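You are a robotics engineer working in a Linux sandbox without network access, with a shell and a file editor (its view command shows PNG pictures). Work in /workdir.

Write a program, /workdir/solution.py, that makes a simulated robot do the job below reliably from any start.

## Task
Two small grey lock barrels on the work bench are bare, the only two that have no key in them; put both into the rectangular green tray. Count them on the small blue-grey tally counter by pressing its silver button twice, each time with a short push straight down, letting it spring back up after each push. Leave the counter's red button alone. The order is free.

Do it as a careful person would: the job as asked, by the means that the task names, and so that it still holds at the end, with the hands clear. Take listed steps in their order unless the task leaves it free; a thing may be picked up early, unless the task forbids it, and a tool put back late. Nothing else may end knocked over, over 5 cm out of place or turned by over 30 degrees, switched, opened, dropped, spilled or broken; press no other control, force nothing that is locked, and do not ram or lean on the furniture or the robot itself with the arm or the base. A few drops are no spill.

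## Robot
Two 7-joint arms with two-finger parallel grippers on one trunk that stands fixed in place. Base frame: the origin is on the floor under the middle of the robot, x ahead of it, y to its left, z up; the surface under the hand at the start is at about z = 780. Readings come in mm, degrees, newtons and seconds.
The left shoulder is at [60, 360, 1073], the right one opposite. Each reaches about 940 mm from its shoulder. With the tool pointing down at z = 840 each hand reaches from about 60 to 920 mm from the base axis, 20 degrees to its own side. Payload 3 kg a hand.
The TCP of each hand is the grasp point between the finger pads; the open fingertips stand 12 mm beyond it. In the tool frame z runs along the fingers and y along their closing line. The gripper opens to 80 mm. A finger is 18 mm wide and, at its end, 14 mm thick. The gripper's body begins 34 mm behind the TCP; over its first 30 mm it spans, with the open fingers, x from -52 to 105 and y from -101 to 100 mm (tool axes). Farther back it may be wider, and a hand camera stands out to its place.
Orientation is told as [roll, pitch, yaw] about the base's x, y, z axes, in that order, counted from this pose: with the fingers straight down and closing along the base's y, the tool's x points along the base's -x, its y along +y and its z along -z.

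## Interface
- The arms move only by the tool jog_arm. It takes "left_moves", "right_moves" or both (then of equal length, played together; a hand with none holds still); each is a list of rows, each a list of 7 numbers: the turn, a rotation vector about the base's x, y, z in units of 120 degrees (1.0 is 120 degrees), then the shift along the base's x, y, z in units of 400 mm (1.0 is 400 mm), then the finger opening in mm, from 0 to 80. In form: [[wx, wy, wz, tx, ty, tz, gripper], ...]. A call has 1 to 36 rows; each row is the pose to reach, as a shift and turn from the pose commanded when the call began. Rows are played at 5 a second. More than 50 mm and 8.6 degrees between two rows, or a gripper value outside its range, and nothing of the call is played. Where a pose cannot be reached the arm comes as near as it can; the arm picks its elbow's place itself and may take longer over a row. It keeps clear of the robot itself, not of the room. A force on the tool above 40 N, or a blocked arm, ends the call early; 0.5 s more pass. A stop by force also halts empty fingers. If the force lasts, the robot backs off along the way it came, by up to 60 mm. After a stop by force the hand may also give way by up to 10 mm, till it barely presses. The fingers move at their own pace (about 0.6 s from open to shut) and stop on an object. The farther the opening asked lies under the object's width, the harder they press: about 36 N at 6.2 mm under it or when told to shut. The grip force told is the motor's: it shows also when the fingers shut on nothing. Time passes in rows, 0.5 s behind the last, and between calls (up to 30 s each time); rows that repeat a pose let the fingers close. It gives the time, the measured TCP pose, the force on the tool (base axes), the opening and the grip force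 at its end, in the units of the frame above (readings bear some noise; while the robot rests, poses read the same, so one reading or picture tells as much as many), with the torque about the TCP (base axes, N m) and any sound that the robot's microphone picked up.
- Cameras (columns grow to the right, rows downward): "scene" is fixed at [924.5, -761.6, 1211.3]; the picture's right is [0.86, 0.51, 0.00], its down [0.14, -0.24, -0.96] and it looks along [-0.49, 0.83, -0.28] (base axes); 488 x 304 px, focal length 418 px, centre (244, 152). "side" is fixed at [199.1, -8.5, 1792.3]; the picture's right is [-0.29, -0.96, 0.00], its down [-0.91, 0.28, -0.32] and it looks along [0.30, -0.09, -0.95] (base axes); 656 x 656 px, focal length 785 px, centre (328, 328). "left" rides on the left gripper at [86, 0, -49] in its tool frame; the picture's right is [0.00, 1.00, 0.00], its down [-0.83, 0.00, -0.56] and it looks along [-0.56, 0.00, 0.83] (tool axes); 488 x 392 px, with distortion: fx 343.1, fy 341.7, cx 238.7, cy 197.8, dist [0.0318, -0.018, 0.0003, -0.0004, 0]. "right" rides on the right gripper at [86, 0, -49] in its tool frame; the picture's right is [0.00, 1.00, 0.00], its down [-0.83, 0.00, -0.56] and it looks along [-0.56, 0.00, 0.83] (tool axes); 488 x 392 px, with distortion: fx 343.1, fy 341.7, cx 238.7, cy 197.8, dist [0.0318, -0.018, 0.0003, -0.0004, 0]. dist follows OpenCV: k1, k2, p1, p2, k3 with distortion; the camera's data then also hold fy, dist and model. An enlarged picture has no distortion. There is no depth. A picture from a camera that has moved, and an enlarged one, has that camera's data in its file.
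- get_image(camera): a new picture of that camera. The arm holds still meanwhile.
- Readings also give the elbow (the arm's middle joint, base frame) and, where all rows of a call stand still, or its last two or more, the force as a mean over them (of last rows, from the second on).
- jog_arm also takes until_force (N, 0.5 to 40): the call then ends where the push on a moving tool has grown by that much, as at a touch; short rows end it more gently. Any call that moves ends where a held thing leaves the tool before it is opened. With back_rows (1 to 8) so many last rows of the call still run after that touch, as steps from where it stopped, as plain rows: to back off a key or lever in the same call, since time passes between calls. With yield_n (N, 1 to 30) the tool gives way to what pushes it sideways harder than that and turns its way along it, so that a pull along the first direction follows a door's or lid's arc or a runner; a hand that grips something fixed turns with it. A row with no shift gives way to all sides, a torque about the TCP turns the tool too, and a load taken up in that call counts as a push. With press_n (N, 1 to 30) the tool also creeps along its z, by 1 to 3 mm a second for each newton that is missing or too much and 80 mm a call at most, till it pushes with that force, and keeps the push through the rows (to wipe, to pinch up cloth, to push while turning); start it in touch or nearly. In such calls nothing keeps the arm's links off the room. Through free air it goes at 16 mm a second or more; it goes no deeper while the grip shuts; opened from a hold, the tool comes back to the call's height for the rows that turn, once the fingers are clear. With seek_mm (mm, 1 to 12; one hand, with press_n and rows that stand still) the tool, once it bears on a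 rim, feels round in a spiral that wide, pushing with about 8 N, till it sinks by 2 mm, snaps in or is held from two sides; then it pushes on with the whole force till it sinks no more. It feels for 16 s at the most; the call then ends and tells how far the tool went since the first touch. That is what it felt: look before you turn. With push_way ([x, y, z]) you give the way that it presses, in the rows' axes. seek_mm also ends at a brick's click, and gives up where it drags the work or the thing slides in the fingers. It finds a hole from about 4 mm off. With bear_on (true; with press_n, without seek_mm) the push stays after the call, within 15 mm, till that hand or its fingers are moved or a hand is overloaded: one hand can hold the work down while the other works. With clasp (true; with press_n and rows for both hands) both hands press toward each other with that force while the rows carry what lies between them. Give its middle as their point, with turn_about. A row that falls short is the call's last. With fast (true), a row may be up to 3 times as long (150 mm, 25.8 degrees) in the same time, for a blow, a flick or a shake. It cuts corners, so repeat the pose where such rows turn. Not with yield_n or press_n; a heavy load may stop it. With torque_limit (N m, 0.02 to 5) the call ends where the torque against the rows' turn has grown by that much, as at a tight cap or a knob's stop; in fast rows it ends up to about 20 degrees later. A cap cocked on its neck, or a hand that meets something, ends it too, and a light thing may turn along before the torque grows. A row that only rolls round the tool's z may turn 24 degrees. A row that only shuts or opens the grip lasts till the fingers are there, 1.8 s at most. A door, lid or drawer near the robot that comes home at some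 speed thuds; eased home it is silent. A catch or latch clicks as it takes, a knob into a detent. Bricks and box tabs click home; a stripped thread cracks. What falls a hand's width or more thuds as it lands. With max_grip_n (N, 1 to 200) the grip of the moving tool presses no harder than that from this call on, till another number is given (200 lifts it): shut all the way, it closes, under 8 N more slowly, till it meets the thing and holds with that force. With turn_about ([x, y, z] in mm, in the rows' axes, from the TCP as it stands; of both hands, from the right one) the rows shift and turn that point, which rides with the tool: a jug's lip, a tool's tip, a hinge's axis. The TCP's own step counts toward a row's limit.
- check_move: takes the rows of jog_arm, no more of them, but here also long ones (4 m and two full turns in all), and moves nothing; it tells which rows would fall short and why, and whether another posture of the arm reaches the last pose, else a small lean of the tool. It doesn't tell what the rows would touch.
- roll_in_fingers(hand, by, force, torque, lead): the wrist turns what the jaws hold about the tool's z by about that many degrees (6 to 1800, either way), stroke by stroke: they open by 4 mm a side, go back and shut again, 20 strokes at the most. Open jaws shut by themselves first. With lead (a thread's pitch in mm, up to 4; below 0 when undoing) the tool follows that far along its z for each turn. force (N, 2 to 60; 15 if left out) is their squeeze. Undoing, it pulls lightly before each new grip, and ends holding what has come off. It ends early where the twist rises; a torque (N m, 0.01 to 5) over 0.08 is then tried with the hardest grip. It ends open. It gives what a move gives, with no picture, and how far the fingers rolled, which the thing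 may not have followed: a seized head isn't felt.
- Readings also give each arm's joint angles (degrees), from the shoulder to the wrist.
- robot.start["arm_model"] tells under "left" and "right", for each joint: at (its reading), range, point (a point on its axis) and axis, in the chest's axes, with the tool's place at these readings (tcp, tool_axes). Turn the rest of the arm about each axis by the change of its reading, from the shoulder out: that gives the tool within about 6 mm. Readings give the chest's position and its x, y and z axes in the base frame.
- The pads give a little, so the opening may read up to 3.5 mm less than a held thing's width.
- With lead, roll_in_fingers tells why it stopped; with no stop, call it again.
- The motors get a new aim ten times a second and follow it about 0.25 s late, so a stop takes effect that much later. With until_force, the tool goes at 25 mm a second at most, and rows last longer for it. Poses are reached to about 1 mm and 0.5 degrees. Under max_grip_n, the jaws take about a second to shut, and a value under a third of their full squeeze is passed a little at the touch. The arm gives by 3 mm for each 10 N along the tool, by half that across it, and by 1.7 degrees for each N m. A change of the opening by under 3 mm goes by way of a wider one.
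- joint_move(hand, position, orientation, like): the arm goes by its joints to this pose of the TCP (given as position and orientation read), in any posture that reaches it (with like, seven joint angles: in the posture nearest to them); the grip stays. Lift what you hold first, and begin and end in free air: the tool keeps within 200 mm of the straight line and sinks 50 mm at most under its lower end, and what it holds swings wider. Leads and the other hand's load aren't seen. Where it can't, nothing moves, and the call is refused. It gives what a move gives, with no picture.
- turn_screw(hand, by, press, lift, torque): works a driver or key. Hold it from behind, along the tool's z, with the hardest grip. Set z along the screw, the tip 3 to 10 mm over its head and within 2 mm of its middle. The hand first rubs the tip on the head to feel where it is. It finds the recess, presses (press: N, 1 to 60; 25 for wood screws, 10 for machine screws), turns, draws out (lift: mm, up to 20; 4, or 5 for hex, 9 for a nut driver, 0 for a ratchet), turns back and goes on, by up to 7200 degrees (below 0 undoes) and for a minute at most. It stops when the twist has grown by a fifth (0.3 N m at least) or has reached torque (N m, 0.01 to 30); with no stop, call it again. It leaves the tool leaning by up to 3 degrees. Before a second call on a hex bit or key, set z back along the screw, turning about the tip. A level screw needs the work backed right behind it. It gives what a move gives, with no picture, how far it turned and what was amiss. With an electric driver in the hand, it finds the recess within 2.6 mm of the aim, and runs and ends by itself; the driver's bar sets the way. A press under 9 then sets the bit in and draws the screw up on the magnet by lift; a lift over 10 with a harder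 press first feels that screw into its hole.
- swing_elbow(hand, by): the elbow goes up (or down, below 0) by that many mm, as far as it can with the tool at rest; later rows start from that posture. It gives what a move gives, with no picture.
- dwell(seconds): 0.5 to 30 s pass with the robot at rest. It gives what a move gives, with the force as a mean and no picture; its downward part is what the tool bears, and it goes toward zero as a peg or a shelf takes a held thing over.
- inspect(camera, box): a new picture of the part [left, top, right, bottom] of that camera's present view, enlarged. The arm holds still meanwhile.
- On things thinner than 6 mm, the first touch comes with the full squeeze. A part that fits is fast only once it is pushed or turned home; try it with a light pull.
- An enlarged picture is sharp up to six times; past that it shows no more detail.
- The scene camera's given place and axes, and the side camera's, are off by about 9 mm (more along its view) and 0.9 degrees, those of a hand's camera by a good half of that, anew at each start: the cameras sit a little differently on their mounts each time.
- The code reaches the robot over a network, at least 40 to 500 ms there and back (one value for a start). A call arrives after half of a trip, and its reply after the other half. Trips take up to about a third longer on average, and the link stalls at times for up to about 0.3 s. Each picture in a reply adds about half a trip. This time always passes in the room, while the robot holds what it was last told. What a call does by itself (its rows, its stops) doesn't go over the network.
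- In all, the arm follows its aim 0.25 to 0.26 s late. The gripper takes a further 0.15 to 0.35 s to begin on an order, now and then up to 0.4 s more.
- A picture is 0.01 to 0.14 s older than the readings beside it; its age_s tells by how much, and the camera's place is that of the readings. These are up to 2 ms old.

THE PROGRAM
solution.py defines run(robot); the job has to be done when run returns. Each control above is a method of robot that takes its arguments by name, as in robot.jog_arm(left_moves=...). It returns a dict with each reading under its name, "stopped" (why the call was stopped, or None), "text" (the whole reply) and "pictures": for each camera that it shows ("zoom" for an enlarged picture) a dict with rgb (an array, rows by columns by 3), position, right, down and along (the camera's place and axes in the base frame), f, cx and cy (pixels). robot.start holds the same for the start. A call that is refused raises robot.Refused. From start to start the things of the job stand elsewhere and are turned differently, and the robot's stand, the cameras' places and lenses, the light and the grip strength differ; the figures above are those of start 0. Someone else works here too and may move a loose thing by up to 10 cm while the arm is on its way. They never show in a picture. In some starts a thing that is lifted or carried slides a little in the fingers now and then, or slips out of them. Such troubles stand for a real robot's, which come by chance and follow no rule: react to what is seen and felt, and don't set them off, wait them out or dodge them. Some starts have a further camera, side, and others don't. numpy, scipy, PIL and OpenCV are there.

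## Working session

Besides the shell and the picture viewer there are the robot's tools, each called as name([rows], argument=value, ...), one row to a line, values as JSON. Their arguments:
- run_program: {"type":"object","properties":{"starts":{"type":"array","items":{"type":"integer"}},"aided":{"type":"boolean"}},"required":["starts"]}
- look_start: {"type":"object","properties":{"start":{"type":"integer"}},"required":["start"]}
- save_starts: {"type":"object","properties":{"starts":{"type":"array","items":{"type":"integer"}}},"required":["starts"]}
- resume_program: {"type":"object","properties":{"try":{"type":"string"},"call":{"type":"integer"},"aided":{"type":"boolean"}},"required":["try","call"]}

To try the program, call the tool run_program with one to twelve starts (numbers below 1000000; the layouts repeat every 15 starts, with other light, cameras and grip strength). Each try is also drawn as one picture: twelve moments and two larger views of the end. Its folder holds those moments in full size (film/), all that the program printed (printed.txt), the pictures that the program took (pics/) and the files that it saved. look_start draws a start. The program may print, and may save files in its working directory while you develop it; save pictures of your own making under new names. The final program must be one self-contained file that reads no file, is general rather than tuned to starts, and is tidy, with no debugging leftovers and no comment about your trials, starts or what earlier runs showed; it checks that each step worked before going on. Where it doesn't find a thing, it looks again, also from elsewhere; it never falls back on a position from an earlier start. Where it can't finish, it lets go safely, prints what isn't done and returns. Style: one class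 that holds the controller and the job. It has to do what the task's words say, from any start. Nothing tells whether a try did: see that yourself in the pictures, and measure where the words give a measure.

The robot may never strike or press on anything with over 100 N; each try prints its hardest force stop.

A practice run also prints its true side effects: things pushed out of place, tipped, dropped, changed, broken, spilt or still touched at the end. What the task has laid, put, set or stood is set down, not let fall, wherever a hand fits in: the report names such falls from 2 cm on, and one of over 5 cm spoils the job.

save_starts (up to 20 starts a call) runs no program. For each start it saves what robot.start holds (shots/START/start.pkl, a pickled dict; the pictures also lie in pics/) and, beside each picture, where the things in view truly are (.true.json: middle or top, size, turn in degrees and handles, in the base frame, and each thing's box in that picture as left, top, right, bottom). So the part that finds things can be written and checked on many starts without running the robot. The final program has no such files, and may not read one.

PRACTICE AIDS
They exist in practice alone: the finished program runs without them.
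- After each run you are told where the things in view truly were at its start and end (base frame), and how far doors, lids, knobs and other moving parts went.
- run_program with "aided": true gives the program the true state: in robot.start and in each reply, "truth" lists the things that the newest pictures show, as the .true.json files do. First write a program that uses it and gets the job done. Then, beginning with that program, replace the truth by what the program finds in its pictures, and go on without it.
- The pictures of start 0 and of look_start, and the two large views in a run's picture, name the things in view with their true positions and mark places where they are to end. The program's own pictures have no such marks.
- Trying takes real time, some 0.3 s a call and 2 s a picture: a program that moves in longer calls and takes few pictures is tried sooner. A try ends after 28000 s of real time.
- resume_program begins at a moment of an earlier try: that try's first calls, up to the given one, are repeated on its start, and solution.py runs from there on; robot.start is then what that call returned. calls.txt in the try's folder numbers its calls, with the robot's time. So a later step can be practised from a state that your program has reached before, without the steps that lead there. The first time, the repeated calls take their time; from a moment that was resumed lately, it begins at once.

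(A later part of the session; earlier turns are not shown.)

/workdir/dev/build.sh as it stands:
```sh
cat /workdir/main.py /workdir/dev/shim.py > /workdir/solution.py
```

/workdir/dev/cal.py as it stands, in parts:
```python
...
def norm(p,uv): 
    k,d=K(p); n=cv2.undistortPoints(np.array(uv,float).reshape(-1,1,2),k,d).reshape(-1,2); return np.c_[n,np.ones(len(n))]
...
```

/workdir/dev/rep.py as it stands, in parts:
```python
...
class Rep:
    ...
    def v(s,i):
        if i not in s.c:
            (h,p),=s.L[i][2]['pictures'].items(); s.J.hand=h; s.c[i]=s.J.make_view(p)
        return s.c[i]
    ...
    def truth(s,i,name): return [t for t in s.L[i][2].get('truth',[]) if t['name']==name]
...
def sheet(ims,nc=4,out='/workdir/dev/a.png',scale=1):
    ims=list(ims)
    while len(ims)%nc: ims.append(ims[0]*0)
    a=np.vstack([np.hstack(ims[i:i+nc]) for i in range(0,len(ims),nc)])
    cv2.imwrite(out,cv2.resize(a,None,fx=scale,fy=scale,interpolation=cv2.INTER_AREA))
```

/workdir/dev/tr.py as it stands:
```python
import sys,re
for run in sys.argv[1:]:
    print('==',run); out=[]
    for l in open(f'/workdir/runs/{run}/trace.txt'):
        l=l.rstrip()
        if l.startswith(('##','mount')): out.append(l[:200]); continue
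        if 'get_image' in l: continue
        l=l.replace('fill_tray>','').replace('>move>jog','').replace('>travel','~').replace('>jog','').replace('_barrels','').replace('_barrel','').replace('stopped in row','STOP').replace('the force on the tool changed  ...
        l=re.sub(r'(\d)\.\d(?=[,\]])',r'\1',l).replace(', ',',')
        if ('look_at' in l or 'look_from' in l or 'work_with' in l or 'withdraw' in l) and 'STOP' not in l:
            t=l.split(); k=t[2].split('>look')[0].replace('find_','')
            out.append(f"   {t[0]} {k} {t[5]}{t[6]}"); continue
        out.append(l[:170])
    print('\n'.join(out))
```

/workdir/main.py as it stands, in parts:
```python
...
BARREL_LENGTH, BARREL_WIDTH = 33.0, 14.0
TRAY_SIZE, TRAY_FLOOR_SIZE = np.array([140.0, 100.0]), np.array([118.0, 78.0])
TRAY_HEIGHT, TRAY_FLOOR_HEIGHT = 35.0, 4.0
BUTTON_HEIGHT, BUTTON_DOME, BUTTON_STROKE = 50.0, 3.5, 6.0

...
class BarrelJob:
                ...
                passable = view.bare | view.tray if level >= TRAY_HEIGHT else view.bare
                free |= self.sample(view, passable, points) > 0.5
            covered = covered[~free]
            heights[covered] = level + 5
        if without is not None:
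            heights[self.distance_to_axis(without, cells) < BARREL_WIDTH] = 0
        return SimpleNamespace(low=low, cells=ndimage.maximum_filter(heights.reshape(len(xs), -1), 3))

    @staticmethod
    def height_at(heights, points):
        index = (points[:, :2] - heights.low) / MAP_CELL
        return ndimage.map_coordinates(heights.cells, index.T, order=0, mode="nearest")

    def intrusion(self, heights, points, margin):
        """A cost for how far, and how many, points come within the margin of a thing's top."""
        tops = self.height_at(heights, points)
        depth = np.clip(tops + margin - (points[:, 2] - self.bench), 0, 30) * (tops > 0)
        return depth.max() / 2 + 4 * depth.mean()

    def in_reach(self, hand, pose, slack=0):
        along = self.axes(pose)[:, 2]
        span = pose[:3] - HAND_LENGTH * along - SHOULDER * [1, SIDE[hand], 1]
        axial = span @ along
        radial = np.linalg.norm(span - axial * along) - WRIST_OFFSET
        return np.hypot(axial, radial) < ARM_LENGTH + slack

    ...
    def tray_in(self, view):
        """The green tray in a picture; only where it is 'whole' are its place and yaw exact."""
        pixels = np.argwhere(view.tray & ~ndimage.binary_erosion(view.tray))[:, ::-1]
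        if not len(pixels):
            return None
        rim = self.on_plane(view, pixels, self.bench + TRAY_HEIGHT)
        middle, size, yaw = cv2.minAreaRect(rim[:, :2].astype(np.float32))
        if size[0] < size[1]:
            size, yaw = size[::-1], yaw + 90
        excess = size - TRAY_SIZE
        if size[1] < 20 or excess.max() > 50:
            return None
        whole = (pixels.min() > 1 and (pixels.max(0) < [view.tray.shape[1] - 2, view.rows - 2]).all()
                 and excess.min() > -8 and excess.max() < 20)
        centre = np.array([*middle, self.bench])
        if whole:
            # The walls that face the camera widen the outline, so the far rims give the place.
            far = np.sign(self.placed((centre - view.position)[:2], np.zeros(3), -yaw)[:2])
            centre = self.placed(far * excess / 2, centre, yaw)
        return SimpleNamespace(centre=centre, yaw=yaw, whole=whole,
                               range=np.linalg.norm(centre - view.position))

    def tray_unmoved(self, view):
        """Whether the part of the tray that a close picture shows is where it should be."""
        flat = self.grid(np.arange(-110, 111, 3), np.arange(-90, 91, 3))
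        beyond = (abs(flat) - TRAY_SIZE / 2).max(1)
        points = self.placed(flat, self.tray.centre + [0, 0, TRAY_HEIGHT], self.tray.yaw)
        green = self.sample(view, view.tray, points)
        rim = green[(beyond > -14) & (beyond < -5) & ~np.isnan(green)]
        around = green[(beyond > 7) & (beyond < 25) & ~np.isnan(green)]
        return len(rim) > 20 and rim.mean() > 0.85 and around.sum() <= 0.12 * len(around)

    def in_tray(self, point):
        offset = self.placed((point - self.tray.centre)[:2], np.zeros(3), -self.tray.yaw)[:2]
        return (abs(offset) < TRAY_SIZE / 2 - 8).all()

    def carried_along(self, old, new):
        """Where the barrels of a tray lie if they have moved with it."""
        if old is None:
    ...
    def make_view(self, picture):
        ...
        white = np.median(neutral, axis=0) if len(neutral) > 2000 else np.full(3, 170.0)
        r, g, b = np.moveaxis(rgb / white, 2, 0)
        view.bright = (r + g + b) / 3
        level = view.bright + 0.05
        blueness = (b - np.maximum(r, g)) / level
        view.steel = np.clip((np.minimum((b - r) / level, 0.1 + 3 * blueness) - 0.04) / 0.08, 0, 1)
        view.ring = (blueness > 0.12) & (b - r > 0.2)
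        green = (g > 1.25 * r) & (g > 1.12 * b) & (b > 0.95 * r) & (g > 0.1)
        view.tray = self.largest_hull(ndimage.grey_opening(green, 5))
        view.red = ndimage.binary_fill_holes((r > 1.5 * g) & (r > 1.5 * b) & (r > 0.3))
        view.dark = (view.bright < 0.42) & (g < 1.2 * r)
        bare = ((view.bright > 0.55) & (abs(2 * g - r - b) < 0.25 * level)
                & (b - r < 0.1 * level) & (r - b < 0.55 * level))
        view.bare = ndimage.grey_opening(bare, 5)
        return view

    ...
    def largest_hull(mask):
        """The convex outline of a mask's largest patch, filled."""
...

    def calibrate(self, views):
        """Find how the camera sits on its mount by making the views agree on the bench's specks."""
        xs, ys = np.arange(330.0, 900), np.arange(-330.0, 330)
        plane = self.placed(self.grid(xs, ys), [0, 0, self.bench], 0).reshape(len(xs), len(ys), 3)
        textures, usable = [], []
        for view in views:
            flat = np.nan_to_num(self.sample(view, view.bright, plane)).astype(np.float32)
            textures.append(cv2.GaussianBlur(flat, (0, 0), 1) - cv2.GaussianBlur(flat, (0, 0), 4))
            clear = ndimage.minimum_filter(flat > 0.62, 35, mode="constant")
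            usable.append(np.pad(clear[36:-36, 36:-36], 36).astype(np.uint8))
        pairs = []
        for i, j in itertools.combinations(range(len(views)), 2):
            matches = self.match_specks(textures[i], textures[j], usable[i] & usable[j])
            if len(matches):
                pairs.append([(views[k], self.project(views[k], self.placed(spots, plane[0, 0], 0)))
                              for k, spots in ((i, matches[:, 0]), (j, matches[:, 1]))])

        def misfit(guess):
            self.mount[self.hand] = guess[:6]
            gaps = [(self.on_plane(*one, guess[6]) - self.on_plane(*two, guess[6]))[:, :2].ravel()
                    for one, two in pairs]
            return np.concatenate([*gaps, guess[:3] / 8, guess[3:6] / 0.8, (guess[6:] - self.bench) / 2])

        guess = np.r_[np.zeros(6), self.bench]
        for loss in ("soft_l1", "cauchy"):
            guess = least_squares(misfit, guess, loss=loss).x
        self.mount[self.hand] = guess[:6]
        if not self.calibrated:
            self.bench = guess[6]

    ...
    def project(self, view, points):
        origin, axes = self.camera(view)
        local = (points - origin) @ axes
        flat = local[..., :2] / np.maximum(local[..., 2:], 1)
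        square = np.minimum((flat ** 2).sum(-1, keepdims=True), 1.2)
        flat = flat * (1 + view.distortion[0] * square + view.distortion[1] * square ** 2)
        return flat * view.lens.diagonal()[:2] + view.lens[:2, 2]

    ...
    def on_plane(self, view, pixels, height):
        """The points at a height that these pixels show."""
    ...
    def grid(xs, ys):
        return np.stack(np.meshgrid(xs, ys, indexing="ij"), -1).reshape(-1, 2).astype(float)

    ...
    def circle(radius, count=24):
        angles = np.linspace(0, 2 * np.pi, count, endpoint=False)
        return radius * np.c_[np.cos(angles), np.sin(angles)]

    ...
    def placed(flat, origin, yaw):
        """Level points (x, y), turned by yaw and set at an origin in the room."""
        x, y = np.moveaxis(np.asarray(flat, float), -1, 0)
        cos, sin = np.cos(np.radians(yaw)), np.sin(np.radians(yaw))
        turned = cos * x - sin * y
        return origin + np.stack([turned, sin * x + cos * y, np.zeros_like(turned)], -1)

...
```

View /workdir/dev/a.png

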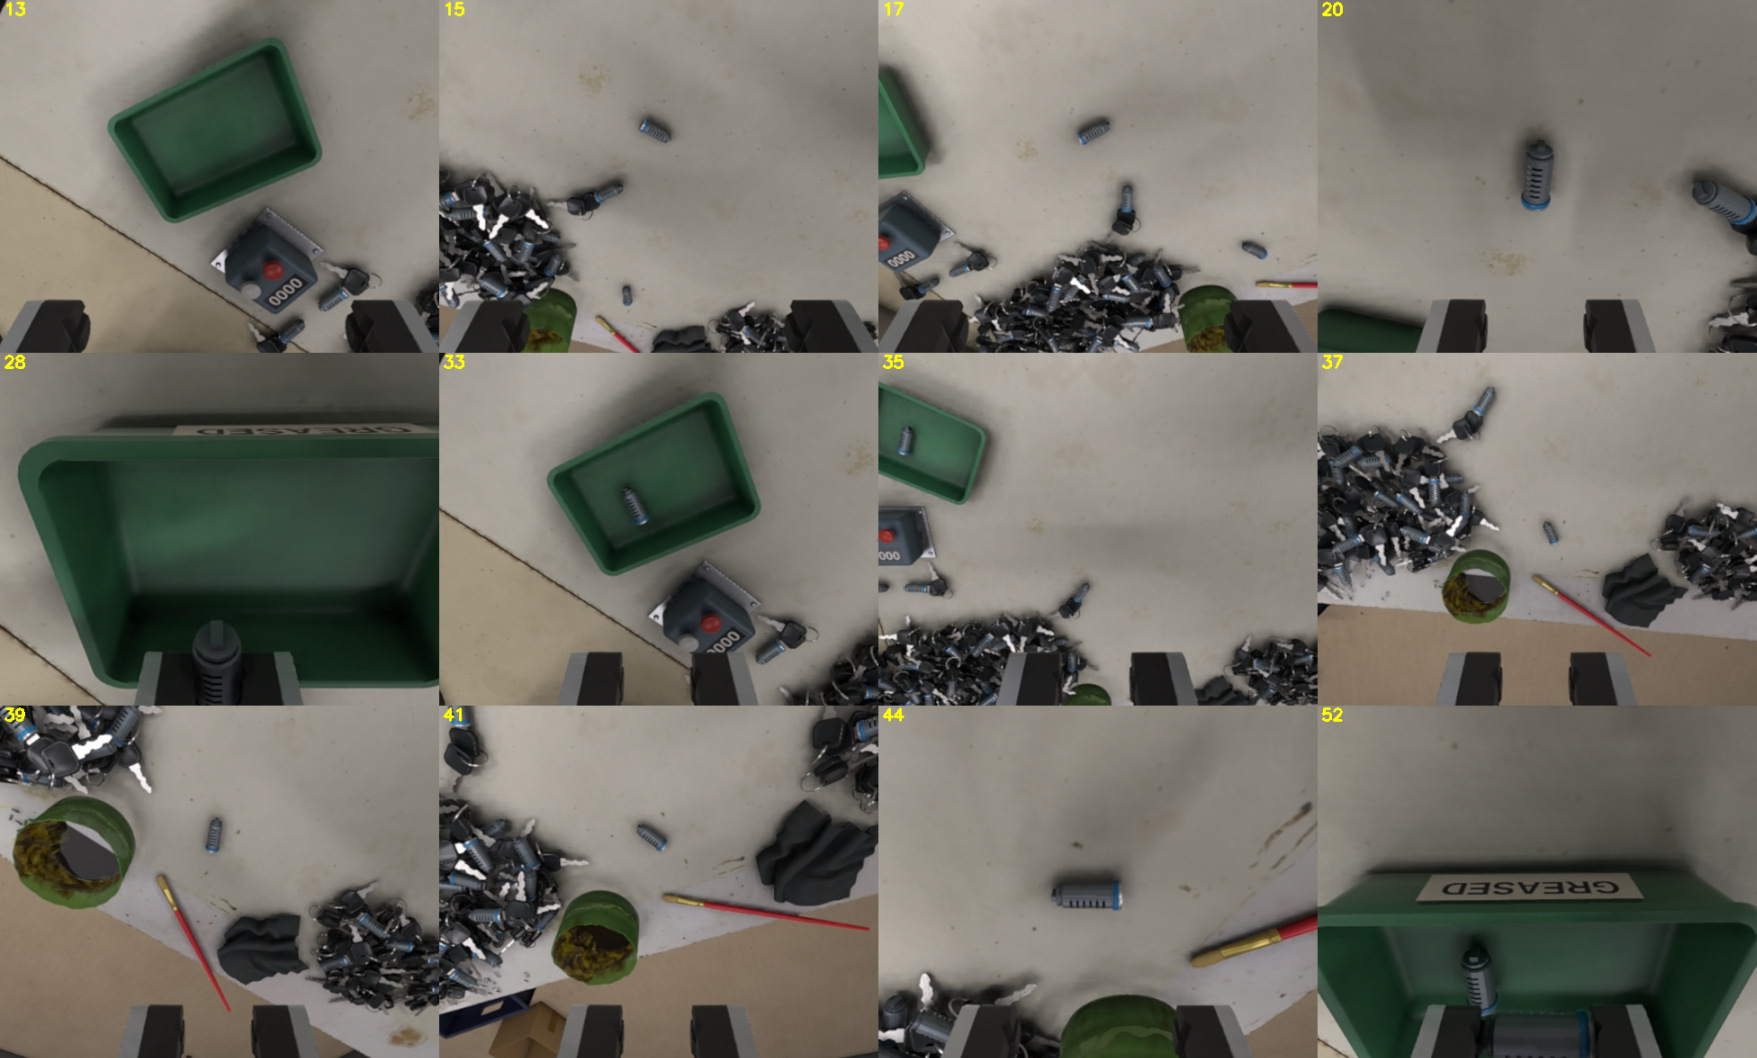

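```bash
cd /workdir && python3 - <<'E'
s=open('main.py').read()
a=s.index("    def tray_unmoved(self, view):"); b=s.index("    def in_tray(self")
s=s[:a]+'''    def tray_unmoved(self, view):
        """Whether a picture shows the tray's outline where it is known to stand."""
        shell = []
        for size, height in ((TRAY_SIZE, TRAY_HEIGHT), (TRAY_BASE_SIZE, 0)):
            corners = self.grid([-1, 1], [-1, 1]) * (size / 2 - TRAY_CORNER)
            flat = (corners[:, None] + self.circle(TRAY_CORNER)).reshape(-1, 2)
            shell.append(self.placed(flat, self.tray.centre + [0, 0, height], self.tray.yaw))
        expected = np.zeros(view.tray.shape, np.uint8)
        pixels = self.project(view, np.vstack(shell)).astype(np.int32)
        cv2.fillConvexPoly(expected, cv2.convexHull(pixels), 1)
        misfit = ndimage.distance_transform_edt((expected != view.tray)[:view.rows]).max()
        scale = np.linalg.norm(self.tray.centre - view.position) / view.lens[0, 0]
        view.misfit=misfit*scale; view.expected=expected
        return misfit * scale < 5

'''+s[b:]
s=s.replace('''TRAY_SIZE, TRAY_FLOOR_SIZE = np.array([140.0, 100.0]), np.array([118.0, 78.0])
TRAY_HEIGHT, TRAY_FLOOR_HEIGHT = 35.0, 4.0
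''','''TRAY_SIZE, TRAY_BASE_SIZE, TRAY_FLOOR_SIZE = np.array([[140.0, 100], [126, 86], [118, 78]])
TRAY_HEIGHT, TRAY_FLOOR_HEIGHT, TRAY_CORNER = 35.0, 4.0, 10.0
''')
open('main.py','w').write(s)
E
python3 - <<'E'
import sys; sys.path.insert(0,'/workdir/dev')
from rep import *
R=Rep('006_start0'); J=R.J; ims=[]
for i in (28,52):
    J.tray=J.tray_in(R.v(13)); v=R.v(i); J.tray_unmoved(v); print(J.tray.centre,v.misfit)
    im=R.im(i); 
    for m,c in((v.expected,(0,0,255)),(v.tray.astype(np.uint8),(255,255,0))): cv2.drawContours(im,cv2.findContours(m,0,1)[0],-1,c,1)
    ims.append(im)
    c0=J.tray.centre.copy()
    for d in (8,15,30):
        o=[]
        for a in range(0,360,45):
            J.tray.centre=c0+d*np.array([np.cos(np.radians(a)),np.sin(np.radians(a)),0]); J.tray_unmoved(v); o.append(v.misfit)
        print(d,np.array(o))
sheet(ims,2,scale=1.5)
E
```

```text
[ 394.7 -211.   779.9] 3.3654136753577384
8 [11.1  9.8  6.3  5.   7.1  8.5  6.4  9.2]
15 [17.7 16.5 11.8 10.1 14.4 14.  14.3 13.8]
30 [28.7 28.1 23.1 34.  38.7 24.6 27.  22.1]
[ 394.7 -211.   779.9] 4.450388666504905
8 [ 9.2  8.   4.3  6.5  6.9  8.9 10.7 10.9]
15 [17.4 15.4  9.1  9.9 10.7 11.7 15.7 16. ]
30 [29.3 27.4 21.8 19.3 19.8 22.1 29.8 29.1]
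```

View /workdir/dev/a.png

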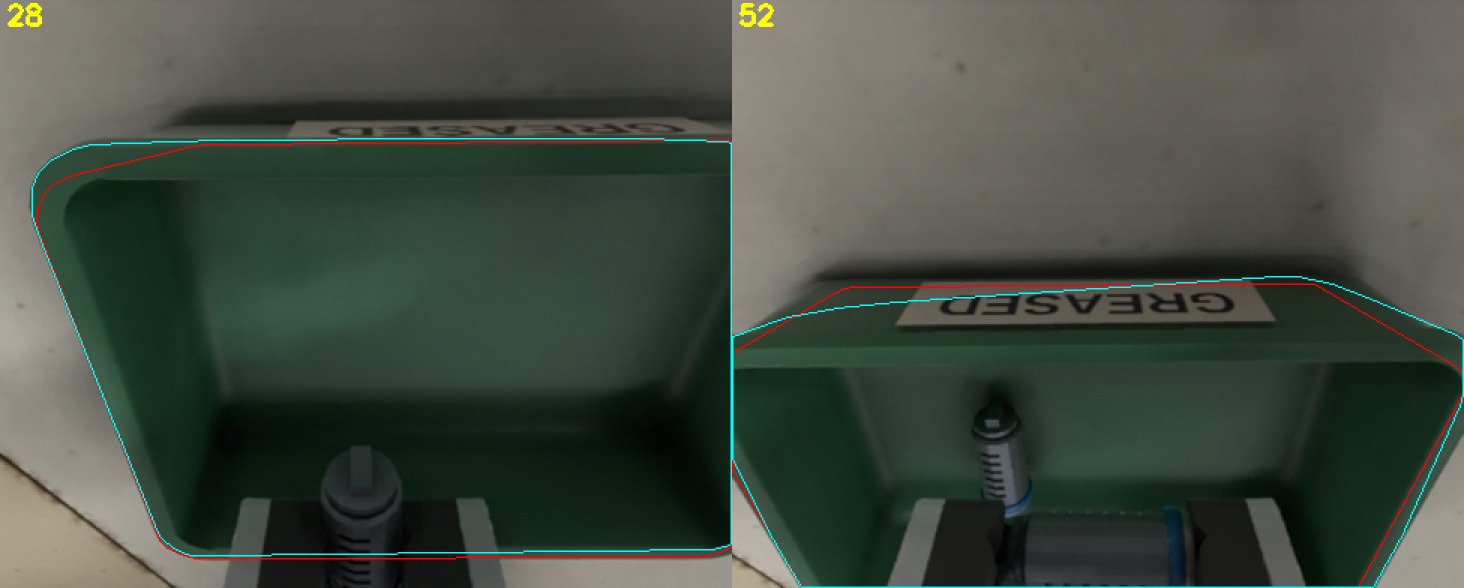

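```bash
cd /workdir && python3 - <<'E'
import sys; sys.path.insert(0,'/workdir/dev')
from rep import *
R=Rep('006_start0'); J=R.J
print(R.truth(13,'parts tray')[:1])
for i in (13,33,55,28):
    v=R.v(i); px=np.argwhere(v.tray&~main.ndimage.binary_erosion(v.tray))[:,::-1]
    for h in (33,35,37):
        print(i,h,np.round(np.hstack(cv2.minAreaRect(J.on_plane(v,px,J.bench+h)[:,:2].astype(np.float32))),1),v.position)
E
```

```text
[{'name': 'parts tray', 'centre': [394.0, -209.0, 797.0], 'size': [140.0, 100.0, 35.0], 'yaw': -115.0, 'tilt': 0, 'foot_top_z': [780.0, 815.0]}]
13 33 [ 393.9 -208.6  145.5  105.4   65.4] [ 349.5 -155.8 1051.5]
13 35 [ 393.5 -208.1  144.3  104.4   65.4] [ 349.5 -155.8 1051.5]
13 37 [ 393.1 -207.6  143.   103.5   65.4] [ 349.5 -155.8 1051.5]
33 33 [ 394.3 -208.9  145.5  105.2   65.5] [ 348.1 -156.1 1051.6]
33 35 [ 393.9 -208.5  144.2  104.3   65.5] [ 348.1 -156.1 1051.6]
33 37 [ 393.5 -208.   143.   103.4   65.5] [ 348.1 -156.1 1051.6]
55 33 [ 394.1 -209.   145.5  105.4   65.5] [ 348.9 -157.  1052. ]
55 35 [ 393.7 -208.6  144.3  104.5   65.5] [ 348.9 -157.  1052. ]
55 37 [ 393.3 -208.1  143.   103.6   65.5] [ 348.9 -157.  1052. ]
28 33 [ 392.8 -211.5  140.9  106.5   66.1] [ 317.4 -198.7  890.1]
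28 35 [ 390.6 -211.1  137.   103.5   66.1] [ 317.4 -198.7  890.1]
28 37 [ 388.5 -210.8  133.1  100.6   66.1] [ 317.4 -198.7  890.1]
```

```bash
cd /workdir && python3 - <<'E'
s=open('main.py').read()
a=s.index("    def tray_unmoved(self, view):"); b=s.index("    def in_tray(self")
s=s[:a]+'''    def tray_unmoved(self, view):
        """Whether a picture shows the tray's outline where it is known to stand."""
        def edge(size, height):
            corners = self.grid([-1, 1], [-1, 1]) * (size / 2 - TRAY_CORNER)
            flat = (corners[:, None] + self.circle(TRAY_CORNER)).reshape(-1, 2)
            points = self.placed(flat, self.tray.centre + [0, 0, height], self.tray.yaw)
            return self.project(view, points)

        rim, base = edge(TRAY_SIZE, TRAY_HEIGHT), edge(TRAY_BASE_SIZE, 0)
        least, most = (self.filled(pixels, view.tray.shape) for pixels in (rim, np.r_[rim, base]))
        misfit = ((least & ~view.tray) | (view.tray & ~most))[:view.rows]
        scale = np.linalg.norm(self.tray.centre - view.position) / view.lens[0, 0]
        view.misfit=ndimage.distance_transform_edt(misfit).max() * scale
        return ndimage.distance_transform_edt(misfit).max() * scale < 6

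'''+s[b:]
a=s.index("    @staticmethod\n    def largest_hull"); b=s.index("    def calibrate(self")
s=s[:a]+s[b:]
s=s.replace('''        view.tray = self.largest_hull(ndimage.grey_opening(green, 5))
''','''        patches, _ = cv2.findContours(ndimage.grey_opening(green, 5).astype(np.uint8),
                                      cv2.RETR_EXTERNAL, cv2.CHAIN_APPROX_SIMPLE)
        view.tray = self.filled(max(patches, key=cv2.contourArea, default=[]), green.shape)
''')
s=s.replace('''    @staticmethod
    def nearest(things''','''    @staticmethod
    def filled(pixels, shape):
        """A mask of the convex outline of these pixels."""
        mask = np.zeros(shape, np.uint8)
        if len(pixels):
            cv2.fillConvexPoly(mask, cv2.convexHull(pixels.astype(np.int32)), 1)
        return mask > 0

    @staticmethod
    def nearest(things''')
s=s.replace("np.array([[140.0, 100], [126, 86], [118, 78]])","np.array([[144.0, 104], [128, 88], [118, 78]])")
s=s.replace("excess.min() > -8 and excess.max() < 20","excess.min() > -10 and excess.max() < 16")
open('main.py','w').write(s)
E
python3 - <<'E'
import sys; sys.path.insert(0,'/workdir/dev')
from rep import *
R=Rep('006_start0'); J=R.J; ims=[]
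for i in (28,52):
    J.tray=J.tray_in(R.v(13)); v=R.v(i); J.tray_unmoved(v); print(J.tray.centre,v.misfit)
    c0=J.tray.centre.copy()
    for d in (8,15,30):
        o=[]
        for a in range(0,360,45):
            J.tray.centre=c0+d*np.array([np.cos(np.radians(a)),np.sin(np.radians(a)),0]); J.tray_unmoved(v); o.append(v.misfit)
        print(d,np.array(o))
E
sed -i '/view.misfit=/d' main.py; sh dev/build.sh
```

```text
[ 393.7 -208.3  779.9] 1.1076821120574978
8 [ 7.6  7.6  6.2  7.6 11.7  9.6  8.5  6.2]
15 [14.8 14.6 11.6 14.6 18.  13.9 14.3 11.1]
30 [26.8 27.1 23.  33.9 38.5 24.3 26.8 19.7]
[ 393.7 -208.3  779.9] 0.8816955238918742
8 [6.4 4.8 2.2 5.  4.6 3.7 6.4 6.7]
15 [13.  12.2  9.2  9.3  8.7  9.  11.6 11.9]
30 [28.  25.8 21.7 19.8 18.3 18.8 23.6 24.7]
```

run_program(starts=[0,4], aided=true)

```text
start 0: the program ran to its end; ended at 174 s after 88 calls; force stops 0; side effects: none; picture: runs/007_start0/film.png
truly, at the start (base frame, mm): lock barrel middle [784.0, 83.0, 786.0], turned -150.0 degrees; parts tray middle [394.0, -209.0, 797.0], turned -115.0 degrees; lock barrel middle [529.0, -7.0, 786.0], turned 87.0 degrees; count key middle [504.0, -293.0, 830.0], slid to -0.0 (shut 0.0, open 6.0); zero key middle [504.0, -264.0, 830.0], slid to -0.0 (shut 0.0, open 6.0); lock set middle [737.0, 270.0, 795.0], turned 104.0 degrees; lock set middle [645.0, -36.0, 789.0], turned 150.0 degrees; key pair middle [745.0, 294.0, 808.0], turned 15.0 degrees; key pair middle [779.0, 261.0, 795.0], turned 119.0 degrees; key pair middle [760.0, 279.0, 788.0], turned -30.0 degrees; key pair middle [792.0, 287.0, 803.0], turned 153.0 degrees; desk lamp middle [365.0, -551.0, 1008.0], turned 145.0 degrees; lock set middle [597.0, -252.0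, 786.0], turned -95.0 degrees; lock set middle [597.0, -353.0, 786.0], turned 95.0 degrees; lock set middle [799.0, 293.0, 803.0], turned -12.0 degrees; lock set middle [768.0, -51.0, 804.0], turned 179.0 degrees
truly, at the end (base frame, mm): lock barrel middle [382.0, -195.0, 790.0], turned -113.0 degrees; parts tray middle [394.0, -209.0, 797.0], turned -115.0 degrees; lock barrel middle [394.0, -232.0, 790.0], turned 156.0 degrees; count key middle [504.0, -293.0, 830.0], slid to -0.0 (shut 0.0, open 6.0); zero key middle [504.0, -264.0, 830.0], slid to -0.0 (shut 0.0, open 6.0); lock set middle [645.0, -36.0, 789.0], turned 150.0 degrees; key pair middle [694.0, -98.0, 809.0], turned 79.0 degrees; lock set middle [597.0, -252.0, 786.0], turned -95.0 degrees; lock set middle [700.0, -151.0, 812.0], turned -51.0 degrees; lock set middle [687.0, -136.0, 794.0], turned -80.0 degrees; lock set middle [704.0, -78.0, 799.0], turned 4.0 degrees; key pair middle [724.0, -94.0, 803.0], turned 29.0 degrees; lock set middle [703.0, -187.0, 804.0], turned -3.0 degrees; key pair middle [694.0, -212.0, 793.0], turned -53.0 degrees; key pair middle [707.0, -154.0, 786.0], turned -71.0 degrees; lock set middle [713.0, -82.0, 788.0], turned 97.0 degrees
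truly, parts that move: count key slides from 0 (shut) to 6 (open) mm: -0 at the start, -0 to -0 on the way, -0 at the end; zero key slides from 0 (shut) to 6 (open) mm: -0 at the start, -0 to -0 on the way, -0 at the end
88 Done: 2 of 2 barrels in the tray, 2 of 2 counted.

start 4: the program ran to its end; ended at 184 s after 94 calls; force stops 0; side effects: none; picture: runs/007_start4/film.png
truly, at the start (base frame, mm): lock barrel middle [834.0, 33.0, 786.0], turned -150.0 degrees; parts tray middle [438.0, -240.0, 797.0], turned -33.0 degrees; lock barrel middle [579.0, -57.0, 786.0], turned 87.0 degrees; count key middle [554.0, -343.0, 830.0], slid to -0.0 (shut 0.0, open 6.0); zero key middle [554.0, -314.0, 830.0], slid to -0.0 (shut 0.0, open 6.0); desk lamp middle [415.0, -601.0, 1008.0], turned 145.0 degrees; lock set middle [647.0, -302.0, 786.0], turned -95.0 degrees; lock set middle [647.0, -403.0, 786.0], turned 95.0 degrees; lock set middle [695.0, -86.0, 789.0], turned 150.0 degrees
truly, at the end (base frame, mm): lock barrel middle [433.0, -253.0, 790.0], turned 147.0 degrees; parts tray middle [438.0, -240.0, 797.0], turned -34.0 degrees; lock barrel middle [463.0, -239.0, 790.0], turned 57.0 degrees; count key middle [554.0, -343.0, 830.0], slid to -0.0 (shut 0.0, open 6.0); zero key middle [554.0, -314.0, 830.0], slid to -0.0 (shut 0.0, open 6.0); lock set middle [695.0, -86.0, 789.0], turned 150.0 degrees; key pair middle [744.0, -148.0, 809.0], turned 79.0 degrees; lock set middle [647.0, -302.0, 786.0], turned -95.0 degrees; lock set middle [750.0, -201.0, 812.0], turned -51.0 degrees; lock set middle [737.0, -186.0, 794.0], turned -80.0 degrees; lock set middle [754.0, -128.0, 799.0], turned 4.0 degrees; key pair middle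 [774.0, -144.0, 803.0], turned 29.0 degrees
truly, parts that move: count key slides from 0 (shut) to 6 (open) mm: -0 at the start, -0 to -0 on the way, -0 at the end; zero key slides from 0 (shut) to 6 (open) mm: -0 at the start, -0 to -0 on the way, -0 at the end; test lock turns from 0 (shut) to 90 (open) degrees: 0 at the start, 0 to 0 on the way, 0 at the end
94 Done: 2 of 2 barrels in the tray, 2 of 2 counted.
```

```bash
cd /workdir && python3 dev/tr.py 007_start0 | tail -24; python3 - <<'E'
import sys; sys.path.insert(0,'/workdir/dev')
from rep import *
ims=[]
for r in ('007_start0','007_start4'):
    R=Rep(r); ims+=[R.im(i) for i in R.pics[-6:]]
sheet(ims,6,scale=.65)
E
```

```text
   59 count>work_with>withdraw~ [450,100,1109][-0,0,-0]
   60 count>work_with [449,101,1350][-0,0,-0]
   61 count>work_with [398,400,1350][-0,0,-0]
   62 count>work_with [451,-101,1349][0,0,0]
   63 count>work_with [461,-0,1175][0,25,-0]
   65 count>work_with [480,78,1044][0,-0,-39]
   67 count>work_with [450,-2,964][0,-8,-0]
   69 count>work_with [480,-82,1044][0,0,39]
   71 count>locate_button [469,-228,982][-0,-15,-45]
73 t150.1 count>locate_button~ r n13 [513,-296,914] [0,0,-0] F[-0,-0,0] w0.0 q7=8.0
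75 t151.7 count~ r n3 [502,-296,914] [0,0,-0] F[0,-0,-0] w0.0 q7=7.8
77 t154.0 count r n7 [502,-297,850] [0,0,-0] F[-0,0,0] w0.0 q7=10.5
78 t156.3 count>push r n8 [503,-297,849] [0,0,-0] F[0,-0,-0] w0.0 q7=10.5  click
79 t158.0 count r n5 [502,-297,914] [0,0,-0] F[0,0,0] w0.0 q7=7.6
81 t160.4 count r n7 [503,-296,850] [0,0,-0] F[0,-0,0] w0.0 q7=10.5
82 t162.7 count>push r n8 [502,-296,849] [0,0,-0] F[-0,-0,0] w0.0 q7=10.5  click
83 t164.4 count r n5 [502,-296,915] [0,0,-0] F[-0,0,0] w0.0 q7=7.7
   85 check_tray>tray>search [397,-213,987][0,10,-49]
   87 withdraw~ [450,-101,999][0,-0,0]
   88 withdraw~ [452,-100,1110][-0,0,0]
## Done: 2 of 2 barrels in the tray, 2 of 2 counted.
mount {'left': array([-0.89426986, -3.33944946,  3.73766614,  0.41718664,  0.02225465,
        0.07799258]),'right': array([-0.05267736,-4.45747971, 6.88464949,-0.02462664,-0.05007548,
       -0.0106793 ])} bench 780.41686852685
```

View /workdir/dev/a.png

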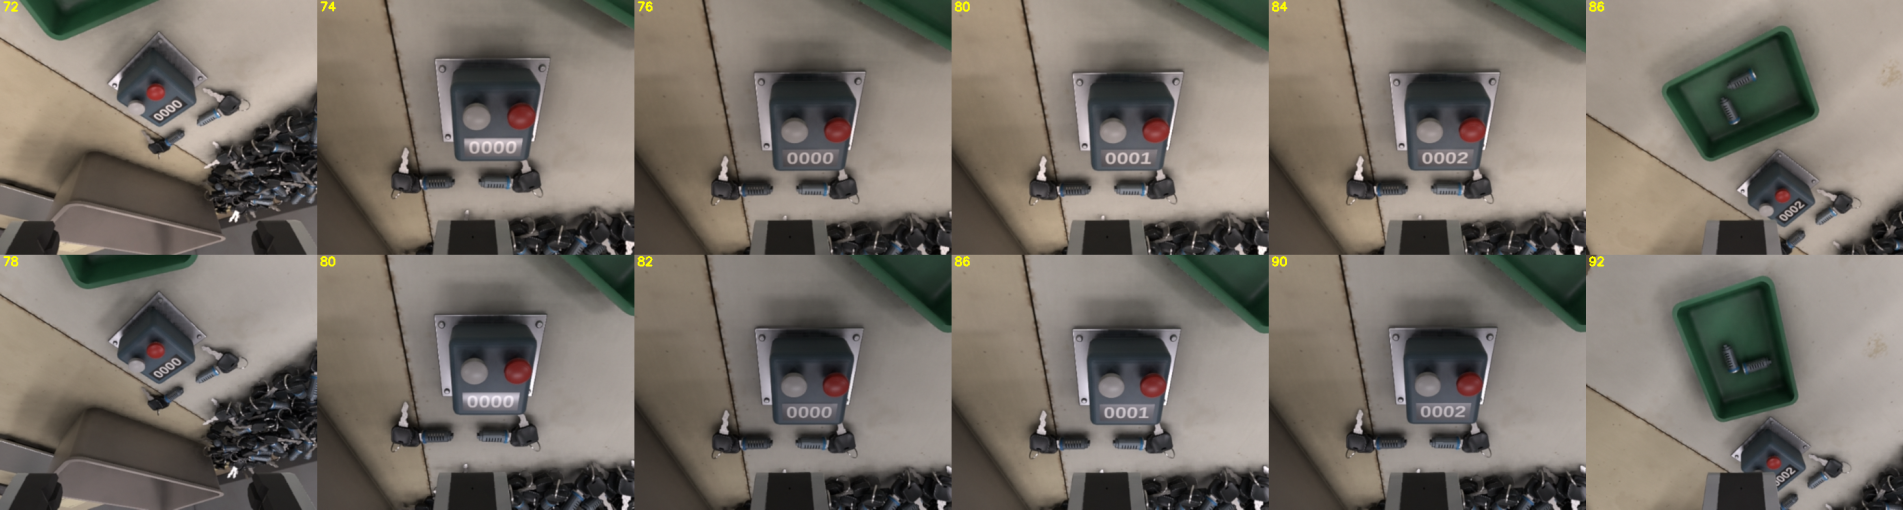

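```bash
cd /workdir && python3 dev/tr.py 007_start4 | grep -E "pick|place|##" | cut -c1-110
```

```text
   14 pick>loose>examine [534,-74,1029][0,0,20]
   16 pick>loose>examine [543,-25,1030][0,0,-39]
18 t35.1 pick~ l n10 [580,-58,905] [0,0,-76] F[-0,0,0] w30.4 q7=-29.4
19 t36.6 pick~ l n4 [580,-59,865] [0,0,-76] F[-0,0,-0] w30.4 q7=-28.5
21 t38.4 pick l n4 [578,-62,837] [0,0,-76] F[0,-0,-0] w30.4 q7=-27.7
22 t42.4 pick>feel_down l n17 [579,-60,792] [0,0,-76] F[-0,0,0] w30.3 q7=-26.9 STOP 17 (left hand): uf was ask
23 t43.7 pick l n3 [579,-60,793] [0,0,-76] F[-0,-0,0] w30.4 q7=-26.9
24 t45.4 pick>grip l n3 [579,-60,793] [0,0,-76] F[0,0,0] w12.8 q7=-26.9
25 t47.1 place>carry l n5 [579,-60,839] [0,0,-76] F[-0,0,-0] w12.8 q7=-27.8
26 t49.6 place>carry l n8 [580,-151,839] [0,-0,-99] F[-0,-0,0] w12.8 q7=-44.7
27 t52.5 place>carry l n11 [461,-241,839] [0,-0,-123] F[-0,-0,0] w12.2 q7=-54.1
29 t56.5 place>feel_down l n16 [462,-242,797] [0,-0,-123] F[-0,-1,-0] w12.3 q7=-53.7 STOP 15 (left hand): uf w
30 t58.1 place>grip l n3 [461,-241,797] [0,-0,-123] F[0,-0,0] w21.4 q7=-53.6
   34 pick>loose>search [416,0,1134][0,10,0]
   36 pick>loose>search [685,47,1134][0,9,6]
   38 pick>loose>examine [743,-26,1008][0,-15,33]
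   40 pick>loose>examine [765,72,1021][0,-8,-26]
42 t81.5 pick~ l n10 [836,34,905] [-0,-19,-61] F[0,-0,0] w48.6 q7=-42.2
43 t82.9 pick~ l n4 [835,35,866] [-0,-19,-61] F[0,1,-0] w48.6 q7=-42.8
45 t84.7 pick l n4 [832,33,840] [-0,-19,-61] F[-0,-0,0] w48.6 q7=-43.1
46 t88.8 pick>feel_down l n17 [833,33,794] [-0,-19,-61] F[0,0,0] w48.6 q7=-43.9 STOP 17 (left hand): uf was as
47 t90.1 pick l n3 [833,33,795] [-0,-19,-61] F[-0,-0,0] w48.6 q7=-43.9
48 t91.6 pick>grip l n3 [833,33,795] [-0,-19,-61] F[0,-0,0] w32.9 q7=-43.9
49 t93.3 place>carry l n5 [833,33,839] [-0,-19,-61] F[-0,-0,0] w32.9 q7=-43.1
50 t97.4 place>carry l n14 [631,7,839] [-0,-10,-92] F[0,1,-1] w32.5 q7=-57.4
51 t102.2 place>carry l n21 [430,-256,839] [0,-0,-123] F[-1,1,-0] w32.5 q7=-51.1
53 t105.9 place>feel_down l n16 [430,-257,799] [0,-0,-123] F[-0,0,0] w32.5 q7=-50.5 STOP 13 (left hand): uf wa
54 t107.5 place>grip l n3 [430,-257,799] [0,-0,-123] F[-0,-0,0] w40.5 q7=-50.5
## Done: 2 of 2 barrels in the tray, 2 of 2 counted.
```

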